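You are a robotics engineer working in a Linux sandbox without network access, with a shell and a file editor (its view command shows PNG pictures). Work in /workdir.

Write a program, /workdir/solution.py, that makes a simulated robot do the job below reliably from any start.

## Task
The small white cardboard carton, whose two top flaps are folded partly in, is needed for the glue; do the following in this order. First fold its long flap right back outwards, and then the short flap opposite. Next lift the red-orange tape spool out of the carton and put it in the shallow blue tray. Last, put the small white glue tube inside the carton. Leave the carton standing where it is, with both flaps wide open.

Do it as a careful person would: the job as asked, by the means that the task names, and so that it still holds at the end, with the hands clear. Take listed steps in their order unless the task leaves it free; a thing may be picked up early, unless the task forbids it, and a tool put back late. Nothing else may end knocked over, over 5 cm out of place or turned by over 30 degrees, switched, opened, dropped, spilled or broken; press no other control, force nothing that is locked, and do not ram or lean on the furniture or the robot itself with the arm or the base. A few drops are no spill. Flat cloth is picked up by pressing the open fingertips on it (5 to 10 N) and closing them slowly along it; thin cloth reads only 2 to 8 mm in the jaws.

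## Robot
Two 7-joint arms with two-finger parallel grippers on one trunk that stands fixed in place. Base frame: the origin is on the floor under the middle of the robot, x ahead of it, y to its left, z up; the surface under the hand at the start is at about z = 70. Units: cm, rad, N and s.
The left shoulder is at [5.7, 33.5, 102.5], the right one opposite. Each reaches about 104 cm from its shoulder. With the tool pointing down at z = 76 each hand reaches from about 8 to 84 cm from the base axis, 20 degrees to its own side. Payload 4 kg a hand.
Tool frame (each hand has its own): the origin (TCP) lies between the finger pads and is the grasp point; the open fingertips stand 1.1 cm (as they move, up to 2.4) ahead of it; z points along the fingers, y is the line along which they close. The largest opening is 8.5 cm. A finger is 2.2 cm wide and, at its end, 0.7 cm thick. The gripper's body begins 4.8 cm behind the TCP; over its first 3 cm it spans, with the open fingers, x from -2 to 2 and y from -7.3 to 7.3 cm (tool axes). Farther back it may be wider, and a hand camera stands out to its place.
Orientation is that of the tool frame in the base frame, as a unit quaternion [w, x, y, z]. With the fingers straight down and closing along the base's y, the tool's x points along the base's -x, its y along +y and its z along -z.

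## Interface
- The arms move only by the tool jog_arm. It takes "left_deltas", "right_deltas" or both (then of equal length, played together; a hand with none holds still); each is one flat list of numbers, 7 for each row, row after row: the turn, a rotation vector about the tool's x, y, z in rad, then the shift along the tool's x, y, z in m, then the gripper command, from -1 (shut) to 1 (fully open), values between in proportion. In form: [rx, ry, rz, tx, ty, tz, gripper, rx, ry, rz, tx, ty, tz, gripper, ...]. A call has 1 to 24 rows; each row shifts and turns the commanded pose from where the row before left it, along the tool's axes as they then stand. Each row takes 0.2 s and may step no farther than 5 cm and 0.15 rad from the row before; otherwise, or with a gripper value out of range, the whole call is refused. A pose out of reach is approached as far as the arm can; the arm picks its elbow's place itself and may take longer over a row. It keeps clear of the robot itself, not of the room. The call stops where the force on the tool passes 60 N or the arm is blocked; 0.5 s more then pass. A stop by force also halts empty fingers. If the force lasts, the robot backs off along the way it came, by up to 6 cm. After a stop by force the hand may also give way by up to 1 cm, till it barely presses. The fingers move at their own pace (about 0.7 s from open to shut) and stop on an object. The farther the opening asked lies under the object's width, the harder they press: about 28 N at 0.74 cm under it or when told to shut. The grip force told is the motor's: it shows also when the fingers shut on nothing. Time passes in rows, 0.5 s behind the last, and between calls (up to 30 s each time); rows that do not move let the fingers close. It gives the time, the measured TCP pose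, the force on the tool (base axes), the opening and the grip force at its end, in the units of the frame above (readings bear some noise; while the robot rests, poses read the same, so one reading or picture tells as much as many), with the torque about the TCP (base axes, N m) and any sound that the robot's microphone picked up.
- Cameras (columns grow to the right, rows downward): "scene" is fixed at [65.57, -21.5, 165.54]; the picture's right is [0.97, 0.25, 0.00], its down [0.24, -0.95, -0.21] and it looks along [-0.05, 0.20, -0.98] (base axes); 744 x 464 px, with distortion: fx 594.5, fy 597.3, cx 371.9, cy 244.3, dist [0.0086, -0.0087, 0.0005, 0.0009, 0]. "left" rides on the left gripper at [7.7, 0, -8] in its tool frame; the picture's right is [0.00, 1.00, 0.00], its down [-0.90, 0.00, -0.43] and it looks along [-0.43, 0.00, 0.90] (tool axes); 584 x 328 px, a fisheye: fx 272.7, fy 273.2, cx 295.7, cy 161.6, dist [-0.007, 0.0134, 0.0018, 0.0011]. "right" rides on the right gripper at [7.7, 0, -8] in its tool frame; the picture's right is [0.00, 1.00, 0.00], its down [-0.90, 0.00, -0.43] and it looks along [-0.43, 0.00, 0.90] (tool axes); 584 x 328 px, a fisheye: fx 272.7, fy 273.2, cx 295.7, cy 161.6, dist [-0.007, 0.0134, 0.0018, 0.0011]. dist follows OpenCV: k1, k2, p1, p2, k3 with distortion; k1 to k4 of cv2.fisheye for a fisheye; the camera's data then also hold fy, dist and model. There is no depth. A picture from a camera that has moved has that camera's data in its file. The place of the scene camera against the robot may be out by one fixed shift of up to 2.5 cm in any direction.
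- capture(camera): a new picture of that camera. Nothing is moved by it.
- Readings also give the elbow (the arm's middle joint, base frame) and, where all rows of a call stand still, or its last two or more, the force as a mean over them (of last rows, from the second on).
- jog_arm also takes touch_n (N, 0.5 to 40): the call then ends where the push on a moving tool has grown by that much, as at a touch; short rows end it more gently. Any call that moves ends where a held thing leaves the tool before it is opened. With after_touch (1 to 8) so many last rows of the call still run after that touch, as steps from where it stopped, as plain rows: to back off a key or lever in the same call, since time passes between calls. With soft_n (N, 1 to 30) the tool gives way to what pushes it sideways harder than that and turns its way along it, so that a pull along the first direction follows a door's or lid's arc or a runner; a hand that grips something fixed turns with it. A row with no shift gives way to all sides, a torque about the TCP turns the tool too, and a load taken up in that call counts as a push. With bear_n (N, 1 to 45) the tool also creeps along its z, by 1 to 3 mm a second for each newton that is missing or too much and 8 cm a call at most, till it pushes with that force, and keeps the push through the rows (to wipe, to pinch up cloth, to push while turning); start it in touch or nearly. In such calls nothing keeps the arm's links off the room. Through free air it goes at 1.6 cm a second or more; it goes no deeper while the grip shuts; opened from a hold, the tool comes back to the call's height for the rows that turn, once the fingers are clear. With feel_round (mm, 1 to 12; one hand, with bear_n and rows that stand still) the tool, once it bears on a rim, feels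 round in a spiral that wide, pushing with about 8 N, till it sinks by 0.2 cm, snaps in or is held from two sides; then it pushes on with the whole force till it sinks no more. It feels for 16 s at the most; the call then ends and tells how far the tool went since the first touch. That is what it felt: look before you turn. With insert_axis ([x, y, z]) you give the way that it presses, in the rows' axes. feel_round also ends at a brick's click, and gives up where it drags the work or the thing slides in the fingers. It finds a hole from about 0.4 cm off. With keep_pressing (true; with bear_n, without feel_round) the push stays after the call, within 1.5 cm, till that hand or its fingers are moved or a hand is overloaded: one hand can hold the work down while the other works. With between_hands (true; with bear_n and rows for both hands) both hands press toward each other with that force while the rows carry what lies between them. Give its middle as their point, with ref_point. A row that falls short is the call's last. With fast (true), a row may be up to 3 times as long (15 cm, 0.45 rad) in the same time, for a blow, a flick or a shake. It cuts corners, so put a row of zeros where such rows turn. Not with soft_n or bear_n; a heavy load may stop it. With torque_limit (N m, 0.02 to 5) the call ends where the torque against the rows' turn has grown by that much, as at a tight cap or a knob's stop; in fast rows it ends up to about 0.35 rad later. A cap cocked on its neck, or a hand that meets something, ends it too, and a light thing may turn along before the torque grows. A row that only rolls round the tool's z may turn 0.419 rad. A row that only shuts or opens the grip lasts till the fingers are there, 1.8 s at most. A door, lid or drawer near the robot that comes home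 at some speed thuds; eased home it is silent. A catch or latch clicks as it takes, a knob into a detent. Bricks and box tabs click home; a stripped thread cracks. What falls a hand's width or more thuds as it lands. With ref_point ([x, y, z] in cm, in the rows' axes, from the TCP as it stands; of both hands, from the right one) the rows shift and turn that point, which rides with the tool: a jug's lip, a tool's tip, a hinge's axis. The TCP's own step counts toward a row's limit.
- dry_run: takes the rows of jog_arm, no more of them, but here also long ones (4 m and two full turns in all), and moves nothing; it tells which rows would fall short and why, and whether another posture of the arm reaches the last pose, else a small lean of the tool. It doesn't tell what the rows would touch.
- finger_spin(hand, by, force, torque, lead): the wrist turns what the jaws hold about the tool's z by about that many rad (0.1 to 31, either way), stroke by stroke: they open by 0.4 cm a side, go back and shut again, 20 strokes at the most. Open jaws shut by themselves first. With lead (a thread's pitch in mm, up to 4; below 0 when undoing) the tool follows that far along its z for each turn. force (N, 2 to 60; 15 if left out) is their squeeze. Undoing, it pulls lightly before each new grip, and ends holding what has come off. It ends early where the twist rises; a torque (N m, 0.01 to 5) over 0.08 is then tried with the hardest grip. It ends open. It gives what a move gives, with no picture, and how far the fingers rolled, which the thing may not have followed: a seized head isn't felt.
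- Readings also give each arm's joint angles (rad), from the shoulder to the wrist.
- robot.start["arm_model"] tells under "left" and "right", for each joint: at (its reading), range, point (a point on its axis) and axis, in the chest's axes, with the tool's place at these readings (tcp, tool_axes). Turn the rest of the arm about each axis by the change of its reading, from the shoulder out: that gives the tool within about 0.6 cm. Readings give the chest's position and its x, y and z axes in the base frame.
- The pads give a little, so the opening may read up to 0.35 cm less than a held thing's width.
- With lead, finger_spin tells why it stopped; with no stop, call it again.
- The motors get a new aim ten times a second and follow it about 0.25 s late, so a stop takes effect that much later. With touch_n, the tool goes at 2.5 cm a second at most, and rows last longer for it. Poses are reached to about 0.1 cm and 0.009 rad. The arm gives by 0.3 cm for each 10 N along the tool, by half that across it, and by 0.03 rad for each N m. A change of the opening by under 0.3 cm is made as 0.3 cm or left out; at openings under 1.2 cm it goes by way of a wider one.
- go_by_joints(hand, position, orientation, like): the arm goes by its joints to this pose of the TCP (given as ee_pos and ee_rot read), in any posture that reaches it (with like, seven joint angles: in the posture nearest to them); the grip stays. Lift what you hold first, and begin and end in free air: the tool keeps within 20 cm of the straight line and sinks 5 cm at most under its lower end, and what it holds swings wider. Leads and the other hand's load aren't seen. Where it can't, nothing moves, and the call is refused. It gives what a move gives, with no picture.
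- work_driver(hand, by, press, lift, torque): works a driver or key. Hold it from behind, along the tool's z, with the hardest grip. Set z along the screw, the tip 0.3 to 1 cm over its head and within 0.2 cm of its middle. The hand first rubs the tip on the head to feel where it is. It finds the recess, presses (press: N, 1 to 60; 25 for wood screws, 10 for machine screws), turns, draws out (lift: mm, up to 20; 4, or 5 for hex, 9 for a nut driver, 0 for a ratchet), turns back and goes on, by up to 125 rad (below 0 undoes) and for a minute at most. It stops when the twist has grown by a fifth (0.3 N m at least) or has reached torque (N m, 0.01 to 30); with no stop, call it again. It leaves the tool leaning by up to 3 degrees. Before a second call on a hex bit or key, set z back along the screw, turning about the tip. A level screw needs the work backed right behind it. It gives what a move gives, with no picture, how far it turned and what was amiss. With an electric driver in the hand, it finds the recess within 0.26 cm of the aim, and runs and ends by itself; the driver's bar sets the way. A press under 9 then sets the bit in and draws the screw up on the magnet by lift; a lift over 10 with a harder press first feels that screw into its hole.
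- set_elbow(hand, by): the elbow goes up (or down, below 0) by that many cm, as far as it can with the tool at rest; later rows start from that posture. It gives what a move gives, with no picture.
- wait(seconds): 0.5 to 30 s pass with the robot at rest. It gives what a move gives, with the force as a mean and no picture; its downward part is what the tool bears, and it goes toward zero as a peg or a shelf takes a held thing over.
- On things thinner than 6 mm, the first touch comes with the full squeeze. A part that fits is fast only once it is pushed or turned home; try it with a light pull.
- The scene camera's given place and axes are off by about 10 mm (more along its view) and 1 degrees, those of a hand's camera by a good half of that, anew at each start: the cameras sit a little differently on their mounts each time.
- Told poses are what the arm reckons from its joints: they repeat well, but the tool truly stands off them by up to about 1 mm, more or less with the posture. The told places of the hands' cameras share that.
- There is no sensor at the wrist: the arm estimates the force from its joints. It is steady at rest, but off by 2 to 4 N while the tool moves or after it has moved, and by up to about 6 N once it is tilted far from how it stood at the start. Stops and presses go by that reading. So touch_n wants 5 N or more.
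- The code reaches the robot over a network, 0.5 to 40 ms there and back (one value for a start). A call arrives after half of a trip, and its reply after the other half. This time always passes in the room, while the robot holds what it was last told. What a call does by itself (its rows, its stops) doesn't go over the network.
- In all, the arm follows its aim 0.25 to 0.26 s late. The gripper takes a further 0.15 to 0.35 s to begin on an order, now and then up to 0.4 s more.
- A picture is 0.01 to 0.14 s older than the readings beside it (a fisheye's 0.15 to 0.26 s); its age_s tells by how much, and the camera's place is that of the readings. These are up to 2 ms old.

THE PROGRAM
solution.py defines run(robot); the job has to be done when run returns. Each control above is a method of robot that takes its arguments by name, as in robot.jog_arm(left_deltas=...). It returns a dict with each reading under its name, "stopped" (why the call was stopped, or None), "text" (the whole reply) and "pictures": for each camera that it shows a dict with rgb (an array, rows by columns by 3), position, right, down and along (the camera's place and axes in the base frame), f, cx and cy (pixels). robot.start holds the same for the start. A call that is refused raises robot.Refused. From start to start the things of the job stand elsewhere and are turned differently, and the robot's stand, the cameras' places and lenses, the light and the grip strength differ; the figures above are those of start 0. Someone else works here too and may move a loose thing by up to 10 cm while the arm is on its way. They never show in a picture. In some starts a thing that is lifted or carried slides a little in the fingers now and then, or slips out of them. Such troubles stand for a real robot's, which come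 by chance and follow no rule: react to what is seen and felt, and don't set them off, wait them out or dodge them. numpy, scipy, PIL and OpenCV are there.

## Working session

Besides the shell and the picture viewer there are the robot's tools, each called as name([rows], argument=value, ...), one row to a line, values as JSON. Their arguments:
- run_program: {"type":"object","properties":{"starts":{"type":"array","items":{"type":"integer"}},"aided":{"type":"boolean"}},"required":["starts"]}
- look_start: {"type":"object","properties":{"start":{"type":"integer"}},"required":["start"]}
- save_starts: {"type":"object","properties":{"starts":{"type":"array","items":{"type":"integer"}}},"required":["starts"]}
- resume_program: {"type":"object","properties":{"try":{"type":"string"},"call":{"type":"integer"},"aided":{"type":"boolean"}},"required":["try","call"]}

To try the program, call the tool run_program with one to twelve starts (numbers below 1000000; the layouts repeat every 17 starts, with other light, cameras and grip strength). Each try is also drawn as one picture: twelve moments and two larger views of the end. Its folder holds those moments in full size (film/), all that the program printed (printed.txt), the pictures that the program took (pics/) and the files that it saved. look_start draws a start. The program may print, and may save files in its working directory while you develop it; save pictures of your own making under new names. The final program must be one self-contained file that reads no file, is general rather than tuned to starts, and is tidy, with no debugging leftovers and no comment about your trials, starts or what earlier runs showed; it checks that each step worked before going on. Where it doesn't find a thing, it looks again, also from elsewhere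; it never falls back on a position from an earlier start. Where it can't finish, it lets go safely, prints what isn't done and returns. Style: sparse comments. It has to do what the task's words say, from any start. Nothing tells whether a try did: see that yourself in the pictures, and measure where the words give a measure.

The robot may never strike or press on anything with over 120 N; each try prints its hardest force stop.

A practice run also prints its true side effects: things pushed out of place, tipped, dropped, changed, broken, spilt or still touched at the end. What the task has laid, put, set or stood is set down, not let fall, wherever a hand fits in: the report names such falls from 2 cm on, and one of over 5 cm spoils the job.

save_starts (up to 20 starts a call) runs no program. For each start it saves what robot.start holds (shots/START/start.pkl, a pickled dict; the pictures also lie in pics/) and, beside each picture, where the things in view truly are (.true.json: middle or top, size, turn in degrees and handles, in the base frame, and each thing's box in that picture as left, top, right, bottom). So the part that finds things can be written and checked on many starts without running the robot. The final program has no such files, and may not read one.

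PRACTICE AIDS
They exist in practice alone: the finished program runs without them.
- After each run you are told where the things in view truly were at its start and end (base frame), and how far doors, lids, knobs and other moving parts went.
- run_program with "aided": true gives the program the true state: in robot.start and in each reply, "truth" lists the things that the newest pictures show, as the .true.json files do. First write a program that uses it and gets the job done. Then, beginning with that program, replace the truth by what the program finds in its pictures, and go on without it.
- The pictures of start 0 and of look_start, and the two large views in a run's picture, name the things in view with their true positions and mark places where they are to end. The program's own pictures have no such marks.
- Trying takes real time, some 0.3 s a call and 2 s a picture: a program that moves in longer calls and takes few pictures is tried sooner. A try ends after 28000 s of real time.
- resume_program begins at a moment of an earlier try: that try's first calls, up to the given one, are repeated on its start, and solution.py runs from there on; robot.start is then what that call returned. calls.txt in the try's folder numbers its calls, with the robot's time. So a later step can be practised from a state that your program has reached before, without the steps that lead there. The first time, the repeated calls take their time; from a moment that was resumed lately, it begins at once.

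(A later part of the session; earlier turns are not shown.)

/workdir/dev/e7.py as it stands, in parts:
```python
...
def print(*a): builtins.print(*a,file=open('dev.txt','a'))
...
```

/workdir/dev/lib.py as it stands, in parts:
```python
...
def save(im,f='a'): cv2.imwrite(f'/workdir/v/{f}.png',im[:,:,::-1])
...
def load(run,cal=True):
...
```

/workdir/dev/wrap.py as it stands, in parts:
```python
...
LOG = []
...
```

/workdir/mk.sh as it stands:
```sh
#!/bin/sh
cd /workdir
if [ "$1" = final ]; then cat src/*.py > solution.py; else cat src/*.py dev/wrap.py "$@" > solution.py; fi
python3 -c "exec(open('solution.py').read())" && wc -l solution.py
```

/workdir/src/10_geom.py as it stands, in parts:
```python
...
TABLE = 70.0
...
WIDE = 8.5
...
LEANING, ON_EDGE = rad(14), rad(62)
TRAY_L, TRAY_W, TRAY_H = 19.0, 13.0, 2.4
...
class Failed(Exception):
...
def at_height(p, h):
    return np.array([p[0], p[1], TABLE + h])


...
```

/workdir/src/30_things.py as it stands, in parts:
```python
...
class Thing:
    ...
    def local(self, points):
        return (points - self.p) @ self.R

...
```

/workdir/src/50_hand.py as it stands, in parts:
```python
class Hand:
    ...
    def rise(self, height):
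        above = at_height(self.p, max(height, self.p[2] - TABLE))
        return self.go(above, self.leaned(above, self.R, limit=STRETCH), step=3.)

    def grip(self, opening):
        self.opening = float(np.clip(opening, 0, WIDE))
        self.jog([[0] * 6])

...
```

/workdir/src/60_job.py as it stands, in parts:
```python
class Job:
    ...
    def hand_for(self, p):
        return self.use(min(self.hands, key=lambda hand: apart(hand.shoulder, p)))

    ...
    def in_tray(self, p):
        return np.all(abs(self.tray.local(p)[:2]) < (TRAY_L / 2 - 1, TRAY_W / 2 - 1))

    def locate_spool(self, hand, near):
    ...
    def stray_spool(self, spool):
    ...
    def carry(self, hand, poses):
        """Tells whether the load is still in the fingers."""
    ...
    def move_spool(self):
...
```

View /workdir/v/a.png

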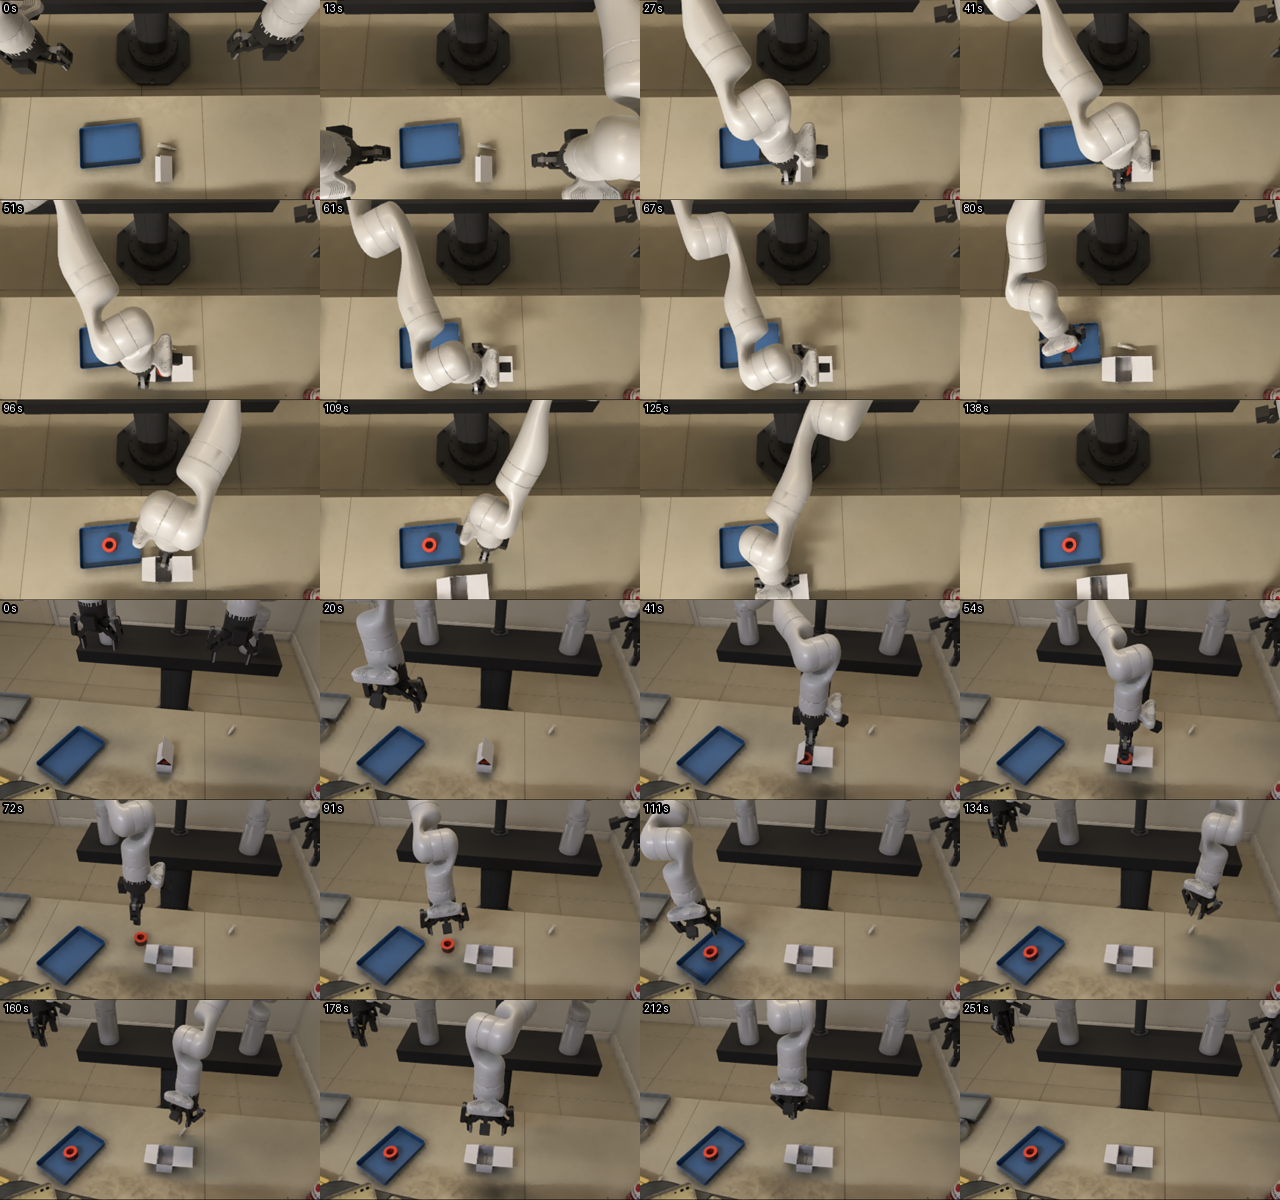

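View /workdir/v/b.png

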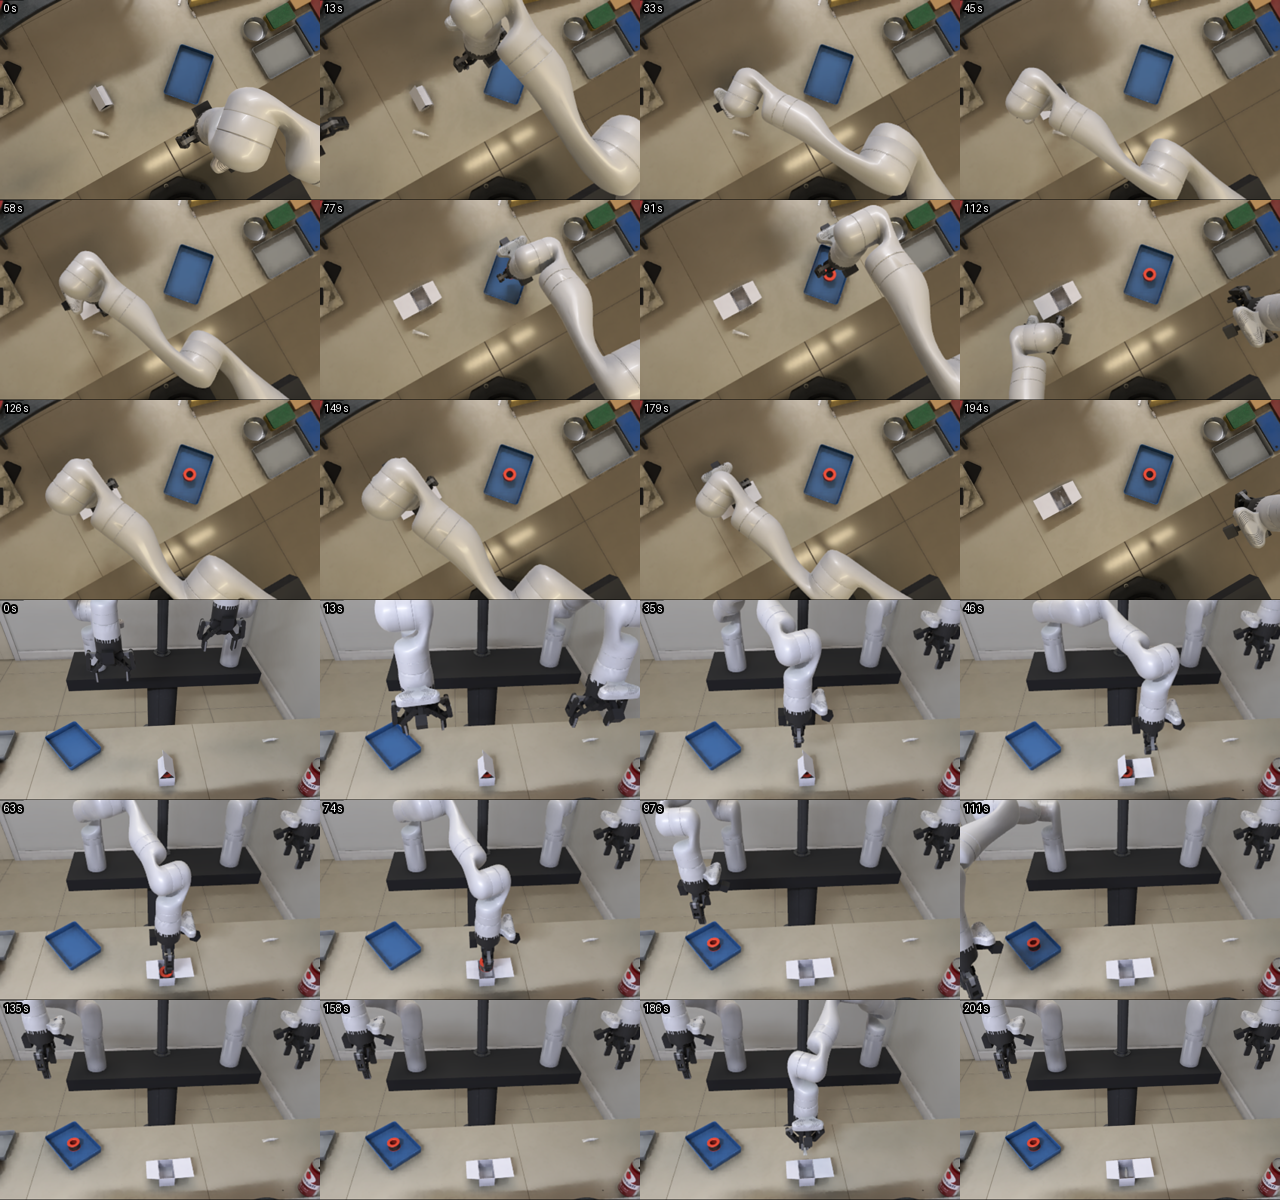

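run_program(starts=[4001,4002,4003,4004,4005,4006,4007,4008,4009,4010,4011,4012])

```text
start 4001: the program ran to its end; ended at 133 s after 85 calls; force stops 0; side effects: none; picture: runs/038_start4001/film.png
truly, at the start (base frame, cm): white box lid middle [73.0, -4.3, 76.8], turned to 125.0 degrees (shut 175.0, open 0.0); white box flap middle [73.0, -6.4, 75.9], turned to -125.0 degrees (shut -170.0, open 0.0); orange tape spool middle [73.0, -5.0, 71.4], turned -90.0 degrees; board tray top [62.8, -38.5, 70.2], turned 17.0 degrees; white glue tube middle [59.0, 12.3, 70.5], turned 14.0 degrees; white card box middle [73.0, -5.0, 72.1], turned 0.0 degrees; empty red can middle [81.6, 40.4, 76.8], turned -132.0 degrees
truly, at the end (base frame, cm): white box lid middle [73.0, 0.6, 74.2], turned to 0.4 degrees (shut 175.0, open 0.0); white box flap middle [72.9, -9.6, 74.2], turned to -0.5 degrees (shut -170.0, open 0.0); orange tape spool middle [62.9, -38.6, 71.5], turned -90.0 degrees; board tray top [62.8, -38.5, 70.2], turned 17.0 degrees; white glue tube middle [72.9, -5.1, 70.6], turned 1.0 degrees; white card box middle [72.9, -5.1, 72.1], turned 0.0 degrees; blue board tray middle [62.8, -38.5, 71.2], turned 17.0 degrees; grey scrap tray middle [56.3, -70.2, 71.2], turned -90.0 degrees; steel alcohol dish middle [68.2, -65.2, 71.6], turned -90.0 degrees
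truly, parts that move: white box lid turns from 175 (shut) to 0 (open) degrees: 125 at the start, 0.4 to 125 on the way, 0.4 at the end; white box flap turns from -170 (shut) to 0 (open) degrees: -125 at the start, -125 to -0.5 on the way, -0.5 at the end; pliers handle turns from 0 (shut) to 38 (open) degrees: 0 at the start, 0 to 0 on the way, 0 at the end; foil tape tail turns from 0 (shut) to 100 (open) degrees: -0.2 at the start, -0.2 to -0.2 on the way, -0.2 at the end; foil tape tail turns from 0 (shut) to 100 (open) degrees: -0.2 at the start, -0.2 to -0.2 on the way, -0.2 at the end; foil tape tail turns from 0 (shut) to 100 (open) degrees: 0.2 at the start, 0.2 to 0.2 on the way, 0.2 at the end; curved tweezers arm turns from 0 (shut) to 4 (open) degrees: -0 at the start, -0 to -0 on the way, -0 at the end
The job is done.

start 4002: the program ran to its end; ended at 159 s after 96 calls; force stops 0; side effects: none; picture: runs/038_start4002/film.png
truly, at the start (base frame, cm): white box lid middle [73.0, 5.7, 76.8], turned to 125.0 degrees (shut 175.0, open 0.0); white box flap middle [73.0, 3.6, 75.9], turned to -125.0 degrees (shut -170.0, open 0.0); orange tape spool middle [73.0, 5.0, 71.4], turned -90.0 degrees; board tray top [65.6, -12.0, 70.2], turned 95.0 degrees; white glue tube middle [66.1, 6.1, 70.5], turned 74.0 degrees; white card box middle [73.0, 5.0, 72.1], turned 0.0 degrees; blue board tray middle [65.6, -12.0, 71.2], turned 95.0 degrees; empty red can middle [81.6, 50.4, 76.8], turned -132.0 degrees
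truly, at the end (base frame, cm): white box lid middle [73.0, 10.5, 74.3], turned to 2.0 degrees (shut 175.0, open 0.0); white box flap middle [73.0, 0.4, 74.1], turned to 0.0 degrees (shut -170.0, open 0.0); orange tape spool middle [65.3, -12.1, 71.5], turned -160.0 degrees; board tray top [65.6, -12.0, 70.2], turned 95.0 degrees; white glue tube middle [72.9, 4.9, 70.6], turned -180.0 degrees; white card box middle [73.0, 4.9, 72.1], turned 0.0 degrees; grey scrap tray middle [56.3, -60.2, 71.2], turned -90.0 degrees; steel alcohol dish middle [68.2, -55.2, 71.6], turned -90.0 degrees; sponge middle [68.0, -65.8, 71.6]; blue phone cover middle [57.5, -74.5, 71.1], turned 0.0 degrees; blue donor phone middle [57.5, -74.5, 70.6], turned 0.0 degrees
truly, parts that move: white box lid turns from 175 (shut) to 0 (open) degrees: 125 at the start, 2 to 125 on the way, 2 at the end; white box flap turns from -170 (shut) to 0 (open) degrees: -125 at the start, -125 to -0 on the way, 0 at the end; foil tape tail turns from 0 (shut) to 100 (open) degrees: -0.2 at the start, -0.2 to -0.2 on the way, -0.2 at the end; foil tape tail turns from 0 (shut) to 100 (open) degrees: 0.2 at the start, 0.2 to 0.2 on the way, 0.2 at the end
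The job is done.

start 4003: the program ran to its end; ended at 154 s after 103 calls; force stops 0; side effects: none; picture: runs/038_start4003/film.png
truly, at the start (base frame, cm): white box lid middle [68.0, 0.7, 76.8], turned to 125.0 degrees (shut 175.0, open 0.0); white box flap middle [68.0, -1.4, 75.9], turned to -125.0 degrees (shut -170.0, open 0.0); orange tape spool middle [68.0, 0.0, 71.4], turned -90.0 degrees; board tray top [69.2, -30.8, 70.2], turned 153.0 degrees; white glue tube middle [52.0, 22.7, 70.5], turned -29.0 degrees; white card box middle [68.0, 0.0, 72.1], turned 0.0 degrees; blue board tray middle [69.2, -30.8, 71.2], turned 153.0 degrees; empty red can middle [76.6, 45.4, 76.8], turned -132.0 degrees
truly, at the end (base frame, cm): white box lid middle [68.1, 5.5, 74.3], turned to 2.8 degrees (shut 175.0, open 0.0); white box flap middle [68.0, -4.6, 74.3], turned to -4.4 degrees (shut -170.0, open 0.0); orange tape spool middle [66.1, -29.9, 71.5], turned -112.0 degrees; board tray top [69.2, -30.8, 70.2], turned 153.0 degrees; white glue tube middle [68.0, -0.1, 70.6], turned -1.0 degrees; white card box middle [68.0, -0.1, 72.1], turned 0.0 degrees; grey scrap tray middle [51.3, -65.2, 71.2], turned -90.0 degrees; steel alcohol dish middle [63.2, -60.2, 71.6], turned -90.0 degrees; blue board tray middle [69.2, -30.8, 71.2], turned 153.0 degrees; empty red can middle [76.6, 45.4, 76.8], turned -132.0 degrees; sponge middle [63.0, -70.8, 71.6]
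truly, parts that move: white box lid turns from 175 (shut) to 0 (open) degrees: 125 at the start, 2.8 to 125 on the way, 2.8 at the end; white box flap turns from -170 (shut) to 0 (open) degrees: -125 at the start, -125 to -4.4 on the way, -4.4 at the end
The job is done.

start 4004: the program ran to its end; ended at 153 s after 99 calls; force stops 0; side effects: none; picture: runs/038_start4004/film.png
truly, at the start (base frame, cm): white box lid middle [68.0, -4.3, 76.8], turned to 125.0 degrees (shut 175.0, open 0.0); white box flap middle [68.0, -6.4, 75.9], turned to -125.0 degrees (shut -170.0, open 0.0); orange tape spool middle [68.0, -5.0, 71.4], turned -90.0 degrees; board tray top [52.5, -31.1, 70.2], turned 122.0 degrees; white glue tube middle [49.8, 25.6, 70.5], turned -15.0 degrees; white card box middle [68.0, -5.0, 72.1], turned 0.0 degrees; blue board tray middle [52.5, -31.1, 71.2], turned 122.0 degrees; narrow charger lead tip middle [79.3, -49.3, 70.3], turned 179.0 degrees
truly, at the end (base frame, cm): white box lid middle [68.0, 0.6, 74.3], turned to 2.6 degrees (shut 175.0, open 0.0); white box flap middle [68.0, -9.5, 74.2], turned to -2.9 degrees (shut -170.0, open 0.0); orange tape spool middle [52.5, -31.0, 71.5], turned -85.0 degrees; board tray top [52.5, -31.1, 70.2], turned 122.0 degrees; white glue tube middle [67.9, -5.0, 70.6], turned 1.0 degrees; white card box middle [68.0, -5.0, 72.1], turned 0.0 degrees; blue board tray middle [52.5, -31.1, 71.2], turned 122.0 degrees; grey scrap tray middle [51.3, -70.2, 71.2], turned -90.0 degrees; empty red can middle [76.6, 40.4, 76.8], turned -132.0 degrees; steel alcohol dish middle [63.2, -65.2, 71.6], turned -90.0 degrees
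truly, parts that move: white box lid turns from 175 (shut) to 0 (open) degrees: 125 at the start, 2.6 to 125 on the way, 2.6 at the end; white box flap turns from -170 (shut) to 0 (open) degrees: -125 at the start, -125 to -2.9 on the way, -2.9 at the end; pliers handle turns from 0 (shut) to 38 (open) degrees: 0 at the start, 0 to 0 on the way, 0 at the end
The job is done.

start 4005: the program ran to its end; ended at 155 s after 100 calls; force stops 0; side effects: tape spool tipped; picture: runs/038_start4005/film.png
truly, at the start (base frame, cm): white box lid middle [73.0, 0.7, 76.8], turned to 125.0 degrees (shut 175.0, open 0.0); white box flap middle [73.0, -1.4, 75.9], turned to -125.0 degrees (shut -170.0, open 0.0); orange tape spool middle [73.0, 0.0, 71.4], turned -90.0 degrees; board tray top [65.7, -31.3, 70.2], turned 131.0 degrees; white glue tube middle [62.6, 6.4, 70.5], turned -134.0 degrees; white card box middle [73.0, 0.0, 72.1], turned 0.0 degrees; blue board tray middle [65.7, -31.3, 71.2], turned 131.0 degrees
truly, at the end (base frame, cm): white box lid middle [73.0, 5.5, 74.3], turned to 2.6 degrees (shut 175.0, open 0.0); white box flap middle [73.0, -4.6, 74.2], turned to -2.1 degrees (shut -170.0, open 0.0); orange tape spool middle [65.9, -31.5, 71.5], turned 9.0 degrees; board tray top [65.7, -31.3, 70.2], turned 131.0 degrees; white glue tube middle [73.0, -0.1, 70.6], turned 180.0 degrees; white card box middle [73.0, -0.1, 72.1], turned 0.0 degrees; blue board tray middle [65.7, -31.3, 71.2], turned 131.0 degrees; grey scrap tray middle [56.3, -65.2, 71.2], turned -90.0 degrees; steel alcohol dish middle [68.2, -60.2, 71.6], turned -90.0 degrees
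truly, parts that move: white box lid turns from 175 (shut) to 0 (open) degrees: 125 at the start, 2.6 to 125 on the way, 2.6 at the end; white box flap turns from -170 (shut) to 0 (open) degrees: -125 at the start, -125 to -2.1 on the way, -2.1 at the end
The job is done.

start 4006: the program ran to its end; ended at 131 s after 85 calls; force stops 0; side effects: none; picture: runs/038_start4006/film.png
truly, at the start (base frame, cm): white box lid middle [68.0, 0.7, 76.8], turned to 125.0 degrees (shut 175.0, open 0.0); white box flap middle [68.0, -1.4, 75.9], turned to -125.0 degrees (shut -170.0, open 0.0); orange tape spool middle [68.0, 0.0, 71.4], turned -90.0 degrees; board tray top [61.9, -19.1, 70.2], turned -63.0 degrees; white glue tube middle [67.2, 23.7, 70.5], turned -59.0 degrees; white card box middle [68.0, 0.0, 72.1], turned 0.0 degrees; blue board tray middle [61.9, -19.1, 71.2], turned -63.0 degrees; empty red can middle [76.6, 45.4, 76.8], turned -132.0 degrees
truly, at the end (base frame, cm): white box lid middle [68.1, 5.6, 74.3], turned to 2.4 degrees (shut 175.0, open 0.0); white box flap middle [68.0, -4.6, 74.2], turned to -0.3 degrees (shut -170.0, open 0.0); orange tape spool middle [62.0, -19.1, 71.5], turned -90.0 degrees; board tray top [61.9, -19.1, 70.2], turned -63.0 degrees; white glue tube middle [68.0, 0.0, 70.6], turned 0.0 degrees; white card box middle [68.1, 0.0, 72.1], turned 0.0 degrees; grey scrap tray middle [51.3, -65.2, 71.2], turned -90.0 degrees; steel alcohol dish middle [63.2, -60.2, 71.6], turned -90.0 degrees; blue board tray middle [61.9, -19.1, 71.2], turned -63.0 degrees; empty red can middle [76.6, 45.4, 76.8], turned -132.0 degrees
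truly, parts that move: white box lid turns from 175 (shut) to 0 (open) degrees: 125 at the start, 2.4 to 125 on the way, 2.4 at the end; white box flap turns from -170 (shut) to 0 (open) degrees: -125 at the start, -125 to -0.3 on the way, -0.3 at the end; pliers handle turns from 0 (shut) to 38 (open) degrees: 0 at the start, 0 to 0 on the way, 0 at the end; near board catch slides from 0 (shut) to 1 (open) mm: -0 at the start, -0 to -0 on the way, -0 at the end; curved tweezers arm turns from 0 (shut) to 4 (open) degrees: -0 at the start, -0 to -0 on the way, -0 at the end
The job is done.

start 4007: the program ran to its end; ended at 132 s after 85 calls; force stops 0; side effects: none; picture: runs/038_start4007/film.png
truly, at the start (base frame, cm): white box lid middle [73.0, -4.3, 76.8], turned to 125.0 degrees (shut 175.0, open 0.0); white box flap middle [73.0, -6.4, 75.9], turned to -125.0 degrees (shut -170.0, open 0.0); orange tape spool middle [73.0, -5.0, 71.4], turned -90.0 degrees; board tray top [61.7, -48.3, 70.2], turned -71.0 degrees; white glue tube middle [67.4, 7.0, 70.5], turned 15.0 degrees; white card box middle [73.0, -5.0, 72.1], turned 0.0 degrees; empty red can middle [81.6, 40.4, 76.8], turned -132.0 degrees; blue board tray middle [61.7, -48.3, 71.2], turned -71.0 degrees
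truly, at the end (base frame, cm): white box lid middle [73.0, 0.6, 74.4], turned to 4.3 degrees (shut 175.0, open 0.0); white box flap middle [73.0, -9.5, 74.2], turned to -1.7 degrees (shut -170.0, open 0.0); orange tape spool middle [62.0, -48.6, 71.5], turned -90.0 degrees; board tray top [61.7, -48.3, 70.2], turned -71.0 degrees; white glue tube middle [73.1, -5.0, 70.6], turned -1.0 degrees; white card box middle [73.0, -5.0, 72.1], turned 0.0 degrees; blue board tray middle [61.7, -48.3, 71.2], turned -71.0 degrees; grey scrap tray middle [56.3, -70.2, 71.2], turned -90.0 degrees; steel alcohol dish middle [68.2, -65.2, 71.6], turned -90.0 degrees
truly, parts that move: white box lid turns from 175 (shut) to 0 (open) degrees: 125 at the start, 4.3 to 125 on the way, 4.3 at the end; white box flap turns from -170 (shut) to 0 (open) degrees: -125 at the start, -125 to -1.7 on the way, -1.7 at the end
The job is done.

start 4008: the program ran to its end; ended at 134 s after 83 calls; force stops 0; side effects: none; picture: runs/038_start4008/film.png
truly, at the start (base frame, cm): white box lid middle [78.0, 5.7, 76.8], turned to 125.0 degrees (shut 175.0, open 0.0); white box flap middle [78.0, 3.6, 75.9], turned to -125.0 degrees (shut -170.0, open 0.0); board tray top [77.5, -15.7, 70.2], turned 97.0 degrees; white glue tube middle [69.5, 22.2, 70.5], turned -62.0 degrees; white card box middle [78.0, 5.0, 72.1], turned 0.0 degrees; blue board tray middle [77.5, -15.7, 71.2], turned 97.0 degrees
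truly, at the end (base frame, cm): white box lid middle [77.9, 10.7, 74.3], turned to 2.6 degrees (shut 175.0, open 0.0); white box flap middle [78.0, 0.6, 74.3], turned to -3.2 degrees (shut -170.0, open 0.0); orange tape spool middle [77.3, -15.5, 71.5], turned -34.0 degrees; board tray top [77.5, -15.7, 70.2], turned 97.0 degrees; white glue tube middle [77.9, 5.1, 70.6], turned 0.0 degrees; white card box middle [78.0, 5.1, 72.1], turned 0.0 degrees; grey scrap tray middle [61.3, -60.2, 71.2], turned -90.0 degrees; steel alcohol dish middle [73.2, -55.2, 71.6], turned -90.0 degrees
truly, parts that move: white box lid turns from 175 (shut) to 0 (open) degrees: 125 at the start, 2.6 to 125 on the way, 2.6 at the end; white box flap turns from -170 (shut) to 0 (open) degrees: -125 at the start, -125 to -3.2 on the way, -3.2 at the end; pliers handle turns from 0 (shut) to 38 (open) degrees: 0 at the start, 0 to 0 on the way, 0 at the end
The job is done.

start 4009: the program ran to its end; ended at 130 s after 82 calls; force stops 0; side effects: none; picture: runs/038_start4009/film.png
truly, at the start (base frame, cm): white box lid middle [73.0, -4.3, 76.8], turned to 125.0 degrees (shut 175.0, open 0.0); white box flap middle [73.0, -6.4, 75.9], turned to -125.0 degrees (shut -170.0, open 0.0); orange tape spool middle [73.0, -5.0, 71.4], turned -90.0 degrees; board tray top [59.9, -42.7, 70.2], turned -48.0 degrees; white glue tube middle [57.9, 20.5, 70.5], turned -38.0 degrees; white card box middle [73.0, -5.0, 72.1], turned 0.0 degrees; blue board tray middle [59.9, -42.7, 71.2], turned -48.0 degrees; empty red can middle [81.6, 40.4, 76.8], turned -132.0 degrees; narrow charger lead tip middle [84.3, -49.3, 70.3], turned 179.0 degrees
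truly, at the end (base frame, cm): white box lid middle [73.0, 0.6, 74.1], turned to -0.0 degrees (shut 175.0, open 0.0); white box flap middle [73.1, -9.5, 74.2], turned to -1.9 degrees (shut -170.0, open 0.0); orange tape spool middle [60.5, -42.5, 71.5], turned -90.0 degrees; board tray top [59.9, -42.7, 70.2], turned -48.0 degrees; white glue tube middle [73.0, -5.1, 70.6], turned 0.0 degrees; white card box middle [73.0, -5.0, 72.1], turned 0.0 degrees; blue board tray middle [59.9, -42.7, 71.2], turned -48.0 degrees; grey scrap tray middle [56.3, -70.2, 71.2], turned -90.0 degrees; steel alcohol dish middle [68.2, -65.2, 71.6], turned -90.0 degrees
truly, parts that move: white box lid turns from 175 (shut) to 0 (open) degrees: 125 at the start, 0 to 125 on the way, -0 at the end; white box flap turns from -170 (shut) to 0 (open) degrees: -125 at the start, -125 to -1.9 on the way, -1.9 at the end; pliers handle turns from 0 (shut) to 38 (open) degrees: 0 at the start, 0 to 0 on the way, 0 at the end
The job is done.

start 4010: the program ran to its end; ended at 130 s after 80 calls; force stops 0; side effects: none; picture: runs/038_start4010/film.png
truly, at the start (base frame, cm): white box lid middle [73.0, -4.3, 76.8], turned to 125.0 degrees (shut 175.0, open 0.0); white box flap middle [73.0, -6.4, 75.9], turned to -125.0 degrees (shut -170.0, open 0.0); orange tape spool middle [73.0, -5.0, 71.4], turned -90.0 degrees; board tray top [59.7, -35.9, 70.2], turned -176.0 degrees; white glue tube middle [58.8, 15.5, 70.5], turned 176.0 degrees; white card box middle [73.0, -5.0, 72.1], turned 0.0 degrees; blue board tray middle [59.7, -35.9, 71.2], turned -176.0 degrees
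truly, at the end (base frame, cm): white box lid middle [72.9, 0.6, 74.3], turned to 2.1 degrees (shut 175.0, open 0.0); white box flap middle [73.0, -9.6, 74.2], turned to -3.0 degrees (shut -170.0, open 0.0); orange tape spool middle [60.1, -36.1, 71.5], turned -90.0 degrees; board tray top [59.7, -35.9, 70.2], turned -176.0 degrees; white glue tube middle [73.2, -5.0, 70.6], turned 179.0 degrees; white card box middle [73.0, -5.0, 72.1], turned 0.0 degrees; blue board tray middle [59.7, -35.9, 71.2], turned -176.0 degrees; grey scrap tray middle [56.3, -70.2, 71.2], turned -90.0 degrees; steel alcohol dish middle [68.2, -65.2, 71.6], turned -90.0 degrees
truly, parts that move: white box lid turns from 175 (shut) to 0 (open) degrees: 125 at the start, 2.1 to 125 on the way, 2.1 at the end; white box flap turns from -170 (shut) to 0 (open) degrees: -125 at the start, -125 to -3 on the way, -3 at the end; pliers handle turns from 0 (shut) to 38 (open) degrees: 0 at the start, 0 to 0 on the way, 0 at the end
The job is done.

start 4011: the program ran to its end; ended at 141 s after 87 calls; force stops 0; side effects: none; picture: runs/038_start4011/film.png
truly, at the start (base frame, cm): white box lid middle [68.0, -4.3, 76.8], turned to 125.0 degrees (shut 175.0, open 0.0); white box flap middle [68.0, -6.4, 75.9], turned to -125.0 degrees (shut -170.0, open 0.0); orange tape spool middle [68.0, -5.0, 71.4], turned -90.0 degrees; board tray top [52.7, -38.1, 70.2], turned -142.0 degrees; white glue tube middle [54.8, 36.8, 70.5], turned 91.0 degrees; white card box middle [68.0, -5.0, 72.1], turned 0.0 degrees; blue board tray middle [52.7, -38.1, 71.2], turned -142.0 degrees; empty red can middle [76.6, 40.4, 76.8], turned -132.0 degrees
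truly, at the end (base frame, cm): white box lid middle [68.0, 0.6, 74.3], turned to 2.6 degrees (shut 175.0, open 0.0); white box flap middle [68.0, -9.6, 74.2], turned to -0.3 degrees (shut -170.0, open 0.0); orange tape spool middle [53.0, -38.0, 71.5], turned -90.0 degrees; board tray top [52.7, -38.1, 70.2], turned -142.0 degrees; white glue tube middle [68.1, -5.1, 70.6], turned 179.0 degrees; white card box middle [68.0, -5.0, 72.1], turned 0.0 degrees; blue board tray middle [52.7, -38.1, 71.2], turned -142.0 degrees; grey scrap tray middle [51.3, -70.2, 71.2], turned -90.0 degrees; empty red can middle [76.6, 40.4, 76.8], turned -132.0 degrees; steel alcohol dish middle [63.2, -65.2, 71.6], turned -90.0 degrees
truly, parts that move: white box lid turns from 175 (shut) to 0 (open) degrees: 125 at the start, 2.6 to 125 on the way, 2.6 at the end; white box flap turns from -170 (shut) to 0 (open) degrees: -125 at the start, -125 to -0.3 on the way, -0.3 at the end; pliers handle turns from 0 (shut) to 38 (open) degrees: 0 at the start, 0 to 0 on the way, 0 at the end
The job is done.

start 4012: the program ran to its end; ended at 139 s after 84 calls; force stops 0; side effects: none; picture: runs/038_start4012/film.png
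truly, at the start (base frame, cm): white box lid middle [73.0, -4.3, 76.8], turned to 125.0 degrees (shut 175.0, open 0.0); white box flap middle [73.0, -6.4, 75.9], turned to -125.0 degrees (shut -170.0, open 0.0); orange tape spool middle [73.0, -5.0, 71.4], turned -90.0 degrees; board tray top [71.9, -19.3, 70.2], turned 15.0 degrees; white glue tube middle [66.3, 31.3, 70.5], turned -103.0 degrees; white card box middle [73.0, -5.0, 72.1], turned 0.0 degrees; blue board tray middle [71.9, -19.3, 71.2], turned 15.0 degrees
truly, at the end (base frame, cm): white box lid middle [72.9, 0.6, 74.3], turned to 2.7 degrees (shut 175.0, open 0.0); white box flap middle [73.0, -9.6, 74.2], turned to -1.6 degrees (shut -170.0, open 0.0); orange tape spool middle [72.0, -19.1, 71.5], turned -90.0 degrees; board tray top [71.9, -19.3, 70.2], turned 15.0 degrees; white glue tube middle [73.2, -5.0, 70.6], turned 179.0 degrees; white card box middle [72.9, -5.0, 72.1], turned 0.0 degrees; grey scrap tray middle [56.3, -70.2, 71.2], turned -90.0 degrees; steel alcohol dish middle [68.2, -65.2, 71.6], turned -90.0 degrees
truly, parts that move: white box lid turns from 175 (shut) to 0 (open) degrees: 125 at the start, 2.7 to 125 on the way, 2.7 at the end; white box flap turns from -170 (shut) to 0 (open) degrees: -125 at the start, -125 to -1.6 on the way, -1.6 at the end; pliers handle turns from 0 (shut) to 38 (open) degrees: 0 at the start, 0 to 0 on the way, 0 at the end; near board catch slides from 0 (shut) to 1 (open) mm: -0 at the start, -0 to -0 on the way, -0 at the end
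The job is done.
```

```bash
cd /workdir && ls runs/038_start4005/pics | grep json | tr '\n' ' '; sed -n 36,75p runs/038_start4005/calls.txt | tr '\n' ';'; python3 - <<'E'
from PIL import Image
import glob
fs=[f for f in sorted(glob.glob('/workdir/runs/038_start4005/pics/*.png')) if not '/000' in f][7:13]
print(fs)
ims=[Image.open(f).convert('RGB') for f in fs]
W,H=ims[0].size
m=Image.new('RGB',(2*W,3*H))
for i,im in enumerate(ims): m.paste(im,((i%2)*W,(i//2)*H))
m.save('/workdir/v/a.png')
E
```

```text
000_left.json 000_right.json 000_scene.json 005_left.json 010_right.json 015_right.json 020_right.json 030_right.json 033_right.json 041_right.json 045_right.json 062_right.json 068_right.json 078_right.json 087_right.json 094_left.json 097_left.json 110_left.json 120_left.json 36 58.0 s capture;37 60.2 s jog_arm;38 61.7 s jog_arm;39 64.0 s jog_arm;40 65.0 s jog_arm;41 66.9 s jog_arm;42 68.2 s jog_arm;43 69.5 s jog_arm;44 71.1 s jog_arm;45 73.4 s jog_arm;46 74.1 s jog_arm;47 75.1 s jog_arm;48 76.4 s jog_arm;49 77.4 s wait;50 77.4 s capture;51 78.8 s jog_arm;52 81.0 s jog_arm;53 81.9 s jog_arm;54 82.9 s wait;55 82.9 s capture;56 84.7 s jog_arm;57 86.0 s jog_arm;58 89.6 s jog_arm;59 91.2 s jog_arm;60 92.3 s jog_arm;61 94.2 s jog_arm;62 95.2 s wait;63 95.3 s capture;64 96.4 s jog_arm;65 98.7 s jog_arm;66 99.8 s jog_arm;67 101.2 s jog_arm;68 102.4 s jog_arm;69 103.4 s wait;70 103.5 s capture;71 110.1 s jog_arm;72 113.8 s jog_arm;73 118.2 s jog_arm;74 119.2 s wait;75 119.2 s capture;['/workdir/runs/038_start4005/pics/045_right.png', '/workdir/runs/038_start4005/pics/062_right.png', '/workdir/runs/038_start4005/pics/068_right.png', '/workdir/runs/038_start4005/pics/078_right.png', '/workdir/runs/038_start4005/pics/087_right.png', '/workdir/runs/038_start4005/pics/094_left.png']
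```

View /workdir/v/a.png

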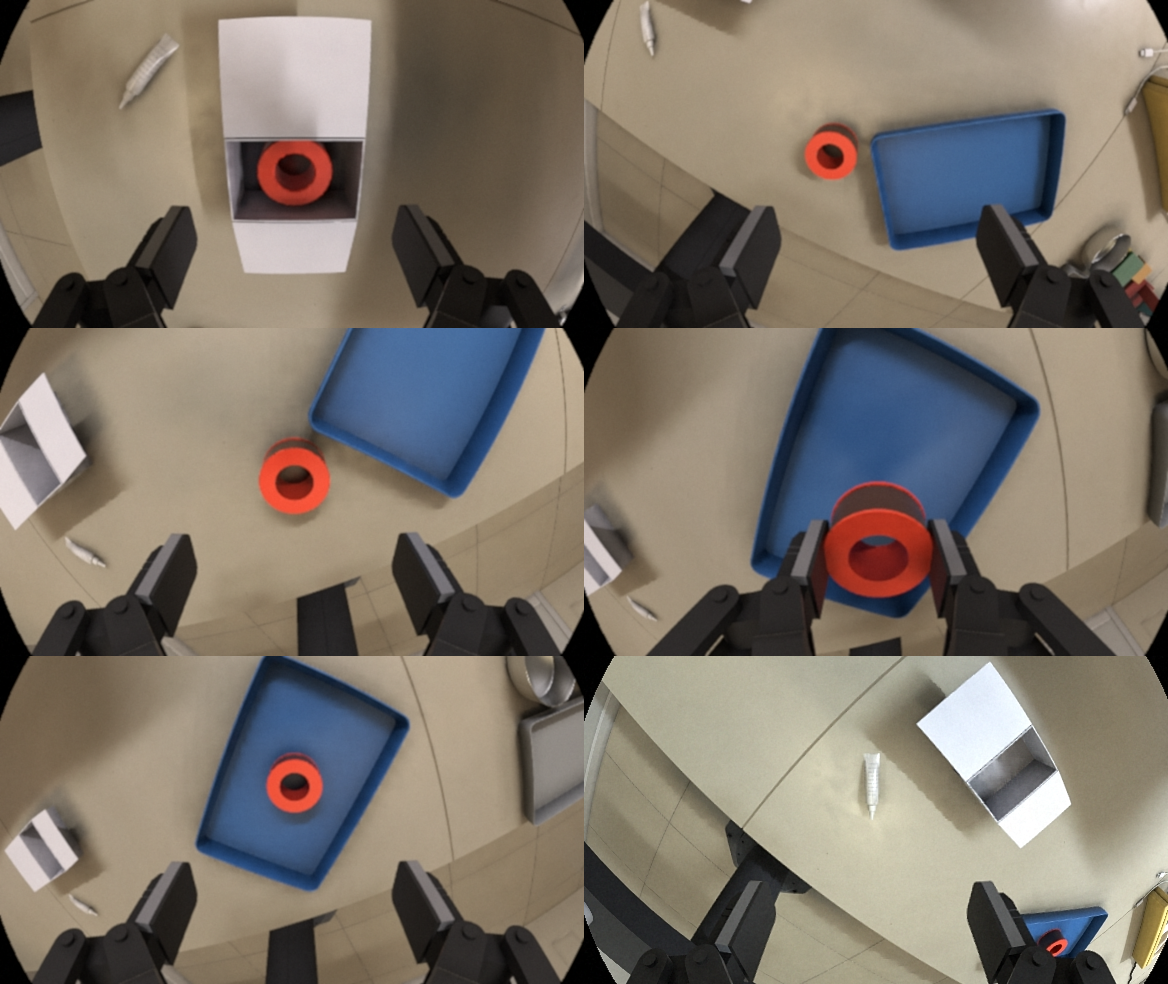

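```bash
cd /workdir && cat dev/drop.py dev/d1.py; python3 - <<'E'
import pickle
L=pickle.load(open('/workdir/runs/036_start12/log.pkl','rb'))
t=L[-1]['truth']
t=t.get('things',t) if isinstance(t,dict) else t
print([x for x in t if 'spool' in x['name']])
L=pickle.load(open('/workdir/runs/033_start5/log.pkl','rb'))
for k,e in enumerate(L):
    t=e['truth']; t=t.get('things',t) if isinstance(t,dict) else t
    print(k,e['tag'][-30:],[{a:b for a,b in x.items() if a not in('name','box')} for x in t or [] if 'spool' in x['name']][:1]) if 6<k<16 else 0
E
sed -n 38,50p runs/036_start12/calls.txt
```

```text
_st = dict(rng=None, n={}, load=None, rows=0, k=None, job=None)
_init = Job.__init__
def _i(s, robot):
    _init(s, robot); _st.update(job=s, rng=np.random.default_rng(int(list(robot.start['pictures'].values())[0]['rgb'].sum()) + SEED), n={}, load=None)
    if robot.start['clock'] > 50: s.flaps = np.array([0.05, 0.05])
SEED = 0
DYN = False
Job.__init__ = _i
_jog = Hand.jog
def _j(h, rows, **o):
    if h.load is None or o or not h.holding: return _jog(h, rows, **o)
    kind = "spool" if h.opening > 1.5 else 'tube'
    if _st['load'] is not h.load:
        _st.update(load=h.load, rows=0); _st['n'][kind] = _st['n'].get(kind, 0) + 1
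        plan = DROPS[kind][_st['n'][kind] - 1:]
        _st['k'] = _st['rng'].uniform(*plan[0]) if plan else None
    if _st['k'] is None: return _jog(h, rows, **o)
    p, R = h.p.copy(), h.R
    for i, r in enumerate(rows):
        p = p + R @ np.array(r[3:6]) * 100; R = R @ turn(r[:3]); _st['rows'] += np.linalg.norm(r[3:6]) * 100
        job = _st['job']
        if kind == 'tube': over = (_st['k'] - apart(p, job.carton.p)) if _st['rows'] > 6 else -1
        elif _st['k'] > 4: over = _st['rows'] - _st['k']
        else: over = _st['k'] - max(abs(job.tray.local(p + 2 * R[:, 2])[:2]) - (TRAY_L / 2, TRAY_W / 2)) if _st['rows'] > 6 else -1
        if over > 0 and kind == 'tube' and DYN:
            g = lambda o: 2 * o / WIDE - 1
            d = [float(v) for j, r in enumerate(rows) for v in (*r, g(h.opening if j < i else h.width + 0.6))]
            h.read(h.robot.jog_arm(**{h.side + '_deltas': d})); h.stopped = 'x'; dev('  DROP dyn', _st['k'], i, len(rows)); _st['k'] = None
            return
        if over > 0:
            f = float(np.clip(1 - over / max(np.linalg.norm(r[3:6]) * 100, 1e-6), 0, 1))
            _jog(h, list(rows[:i]) + [np.array(r) * f])
            was = h.opening; h.opening = h.width + 0.7
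            _jog(h, [[0] * 6]); h.opening = was; h.stopped = 'x'; _st['k'] = None
            dev('  DROP', kind, h.p, _st['job'].carton.local(h.p)); return
    _jog(h, rows, **o)
Hand.jog = _j
_survey = Job.survey
def _s(s):
    _survey(s); s.can = s.can[apart(s.can, s.tray.p) > 16]
Job.survey = _s
DYN = True
SEED = 1
DROPS = dict(spool=[], tube=[(4.5, 8), (4.5, 8), (4.5, 8)])
[{'name': 'orange tape spool', 'centre': [61.7, -48.6, 71.5], 'size': [4.5, 4.3, 2.6], 'yaw': -90.0, 'tilt': 0, 'foot_top_z': [70.2, 72.8]}]
7 move_spool/spool_from_carton [{'centre': [73.0, 5.0, 71.4], 'size': [4.5, 4.3, 2.6], 'yaw': -90.0, 'tilt': 0, 'foot_top_z': [70.1, 72.7]}]
8 cate_spool/search/look_closely [{'centre': [66.7, -1.2, 72.1], 'size': [4.5, 4.3, 2.6], 'yaw': -98.0, 'tilt': 90, 'foot_top_z': [69.1, 75.2]}]
9 move_spool/stray_spool [{'centre': [66.7, -1.2, 72.1], 'size': [4.5, 4.3, 2.6], 'yaw': -98.0, 'tilt': 90, 'foot_top_z': [69.1, 75.2]}]
10 move_spool/spool_to_tray [{'centre': [73.9, -19.3, 77.6], 'size': [4.5, 4.3, 2.6], 'yaw': -97.0, 'tilt': 90, 'foot_top_z': [74.6, 80.7]}]
11 cate_spool/search/look_closely [{'centre': [74.0, -19.2, 72.3], 'size': [4.5, 4.3, 2.6], 'yaw': -97.0, 'tilt': 90, 'foot_top_z': [69.3, 75.4]}]
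12 cate_spool/search/look_closely [{'centre': [74.0, -19.1, 71.5], 'size': [4.5, 4.3, 2.6], 'yaw': -131.0, 'tilt': 180, 'foot_top_z': [70.2, 72.8]}]
13 cate_tube/search/look_for_tube [{'centre': [74.0, -19.1, 71.5], 'size': [4.5, 4.3, 2.6], 'yaw': -131.0, 'tilt': 180, 'foot_top_z': [70.2, 72.8]}]
14 stow_tube/pick_tube [{'centre': [74.0, -19.1, 71.5], 'size': [4.5, 4.3, 2.6], 'yaw': -131.0, 'tilt': 180, 'foot_top_z': [70.2, 72.8]}]
15 stow_tube/look_for_tube [{'centre': [74.0, -19.1, 71.5], 'size': [4.5, 4.3, 2.6], 'yaw': -131.0, 'tilt': 180, 'foot_top_z': [70.2, 72.8]}]
38 63.2 s jog_arm
39 65.3 s jog_arm
40 66.4 s jog_arm
41 67.7 s jog_arm
42 69.7 s jog_arm
43 73.0 s jog_arm
44 74.0 s wait
45 74.0 s capture
46 75.6 s jog_arm
47 76.6 s wait
48 76.6 s capture
49 78.1 s jog_arm
50 79.4 s jog_arm
```

```bash
cd /workdir && cat > dev/rim.py <<'E'


def _tilt(job):
    t = LOG[-1]['truth']; t = t.get('things', t) if isinstance(t, dict) else t
    s = [x for x in t or [] if 'spool' in x['name']]
    return (s[0]['tilt'], job.tray.local(np.array(s[0]['centre']))[:2].round(1).tolist()) if s else (None, None)
def _exp(job):
    global resting_spool
    hand = job.hand_for(job.tray.p); out = open('rim.txt', 'a')
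    for d, h in CASES:
        spool = job.locate_spool(hand, job.tray.p); before = _tilt(job)[0]
        for _ in range(3):
            hand, held = job.stray_spool(spool)
            if held is not None: break
            spool = job.locate_spool(hand, spool.p)
        if held is None: continue
        grasp = (held.p - hand.p) @ hand.R
        side = job.tray.across * np.sign(job.tray.across @ (job.carton.p - job.tray.p))
        goal = at_height(job.tray.p + side * (TRAY_W / 2 + d), h + 1.3) - hand.R @ grasp
        ok = job.carry(hand, [(at_height(hand.p, goal[2] - TABLE), hand.R), (goal, hand.R)])
        hand.grip(WIDE); hand.rise(13)
        spool = job.locate_spool(hand, goal); fell = _tilt(job)
        rs = resting_spool
        def once(*a):
            global resting_spool
            resting_spool = rs; return job.as_fallen(spool) if hasattr(job, 'as_fallen') else spool
        resting_spool = once
        if job.in_tray(spool.p) and spool.tilt < LEANING: resting_spool = rs
        else: job.move_spool()
        after = _tilt(job)[0]
        print('h', h, 'd', d, 'held' if ok else 'SLIP', 'turned', None if fell[0] is None else abs(fell[0] - before), fell[1], 'end', abs(after - before), file=out, flush=True)
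    raise Failed('harness end')
Job.stow_tube = _exp
CASES = [(d, h) for d in (-2., -1.5, -1., -.5, .4, .9, 1.4, 1.9) for h in (5.4, 3.0)]
E
./mk.sh dev/rim.py
```

```text
1318 solution.py
```

run_program(starts=[15,6], aided=true)

```text
start 15: the program crashed; ended at 295 s after 233 calls; force stops 0; side effects: tape spool tipped; orange tape spool was let fall 4 cm into its place; picture: runs/039_start15/film.png
truly, at the start (base frame, cm): white box lid middle [73.0, -4.3, 76.8], turned to 125.0 degrees (shut 175.0, open 0.0); white box flap middle [73.0, -6.4, 75.9], turned to -125.0 degrees (shut -170.0, open 0.0); orange tape spool middle [73.0, -5.0, 71.4], turned -90.0 degrees; board tray top [59.7, -35.9, 70.2], turned -176.0 degrees; white glue tube middle [58.8, 15.5, 70.5], turned 176.0 degrees; white card box middle [73.0, -5.0, 72.1], turned 0.0 degrees; blue board tray middle [59.7, -35.9, 71.2], turned -176.0 degrees; empty red can middle [81.6, 40.4, 76.8], turned -132.0 degrees; white backlight panel middle [91.7, 27.6, 71.3], turned -128.0 degrees; small ivory phone shell middle [92.9, 25.1, 70.9], turned -95.0 degrees; steel alcohol dish middle [68.2, -65.2, 71.6], turned -90.0 degrees; narrow charger lead tip middle [84.3, -49.3, 70.3], turned 179.0 degrees; white tablet back cover middle [93.1, 32.2, 70.7], turned -89.0 degrees; half-peeled display middle [94.2, 30.4, 71.2], turned -122.0 degrees
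truly, at the end (base frame, cm): 
truly, parts that move: white box lid turns from 175 (shut) to 0 (open) degrees: 125 at the start, 2.5 to 125 on the way, 2.5 at the end; white box flap turns from -170 (shut) to 0 (open) degrees: -125 at the start, -125 to -0.5 on the way, -0.5 at the end; pliers handle turns from 0 (shut) to 38 (open) degrees: 0 at the start, 0 to 0 on the way, 0 at the end
Traceback (most recent call last):
  File "solution.py", line 1280, in run
    try: _run(robot)
         ~~~~^^^^^^^
  File "solution.py", line 1231, in run
    steps[0][1]()
    ~~~~~~~~~~~^^
  File "solution.py", line 1315, in _exp
    print('h', h, 'd', d, 'held' if ok else 'SLIP', 'turned', None if fell[0] is None else abs(fell[0] - before), fell[1], 'end', abs(after - before), file=out, flush=True)
                                                                                                                                      ~~~~~~^~~~~~~~
TypeError: unsupported operand type(s) for -: 'NoneType' and 'int'

start 6: the program ran to its end; ended at 746 s after 589 calls; force stops 0; side effects: none; picture: runs/039_start6/film.png
truly, at the start (base frame, cm): white box lid middle [73.0, -4.3, 76.8], turned to 125.0 degrees (shut 175.0, open 0.0); white box flap middle [73.0, -6.4, 75.9], turned to -125.0 degrees (shut -170.0, open 0.0); orange tape spool middle [73.0, -5.0, 71.4], turned -90.0 degrees; board tray top [62.8, -38.5, 70.2], turned 17.0 degrees; white glue tube middle [59.0, 12.3, 70.5], turned 14.0 degrees; white card box middle [73.0, -5.0, 72.1], turned 0.0 degrees; blue board tray middle [62.8, -38.5, 71.2], turned 17.0 degrees; empty red can middle [81.6, 40.4, 76.8], turned -132.0 degrees
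truly, at the end (base frame, cm): white box lid middle [73.0, 0.6, 74.1], turned to -0.0 degrees (shut 175.0, open 0.0); white box flap middle [73.0, -9.5, 74.2], turned to -0.8 degrees (shut -170.0, open 0.0); orange tape spool middle [62.4, -40.3, 71.5], turned 15.0 degrees; board tray top [62.8, -38.6, 70.2], turned 17.0 degrees; white glue tube middle [59.0, 12.3, 70.5], turned 14.0 degrees; white card box middle [73.0, -5.0, 72.1], turned 0.0 degrees; blue board tray middle [62.8, -38.6, 71.2], turned 17.0 degrees; grey scrap tray middle [56.3, -70.2, 71.2], turned -90.0 degrees; steel alcohol dish middle [68.2, -65.2, 71.6], turned -90.0 degrees
truly, parts that move: white box lid turns from 175 (shut) to 0 (open) degrees: 125 at the start, 0 to 125 on the way, -0 at the end; white box flap turns from -170 (shut) to 0 (open) degrees: -125 at the start, -125 to -0.8 on the way, -0.8 at the end; pliers handle turns from 0 (shut) to 38 (open) degrees: 0 at the start, 0 to 0 on the way, 0 at the end; curved tweezers arm turns from 0 (shut) to 4 (open) degrees: -0 at the start, -0 to -0 on the way, -0 at the end; donor phone screen slides from 0 (shut) to 1 (open) mm: 0.1 at the start, 0.1 to 0.1 on the way, 0.1 at the end
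Stopped: harness end. Not done: putting the glue tube in the carton; checking that both flaps are still wide open.
```

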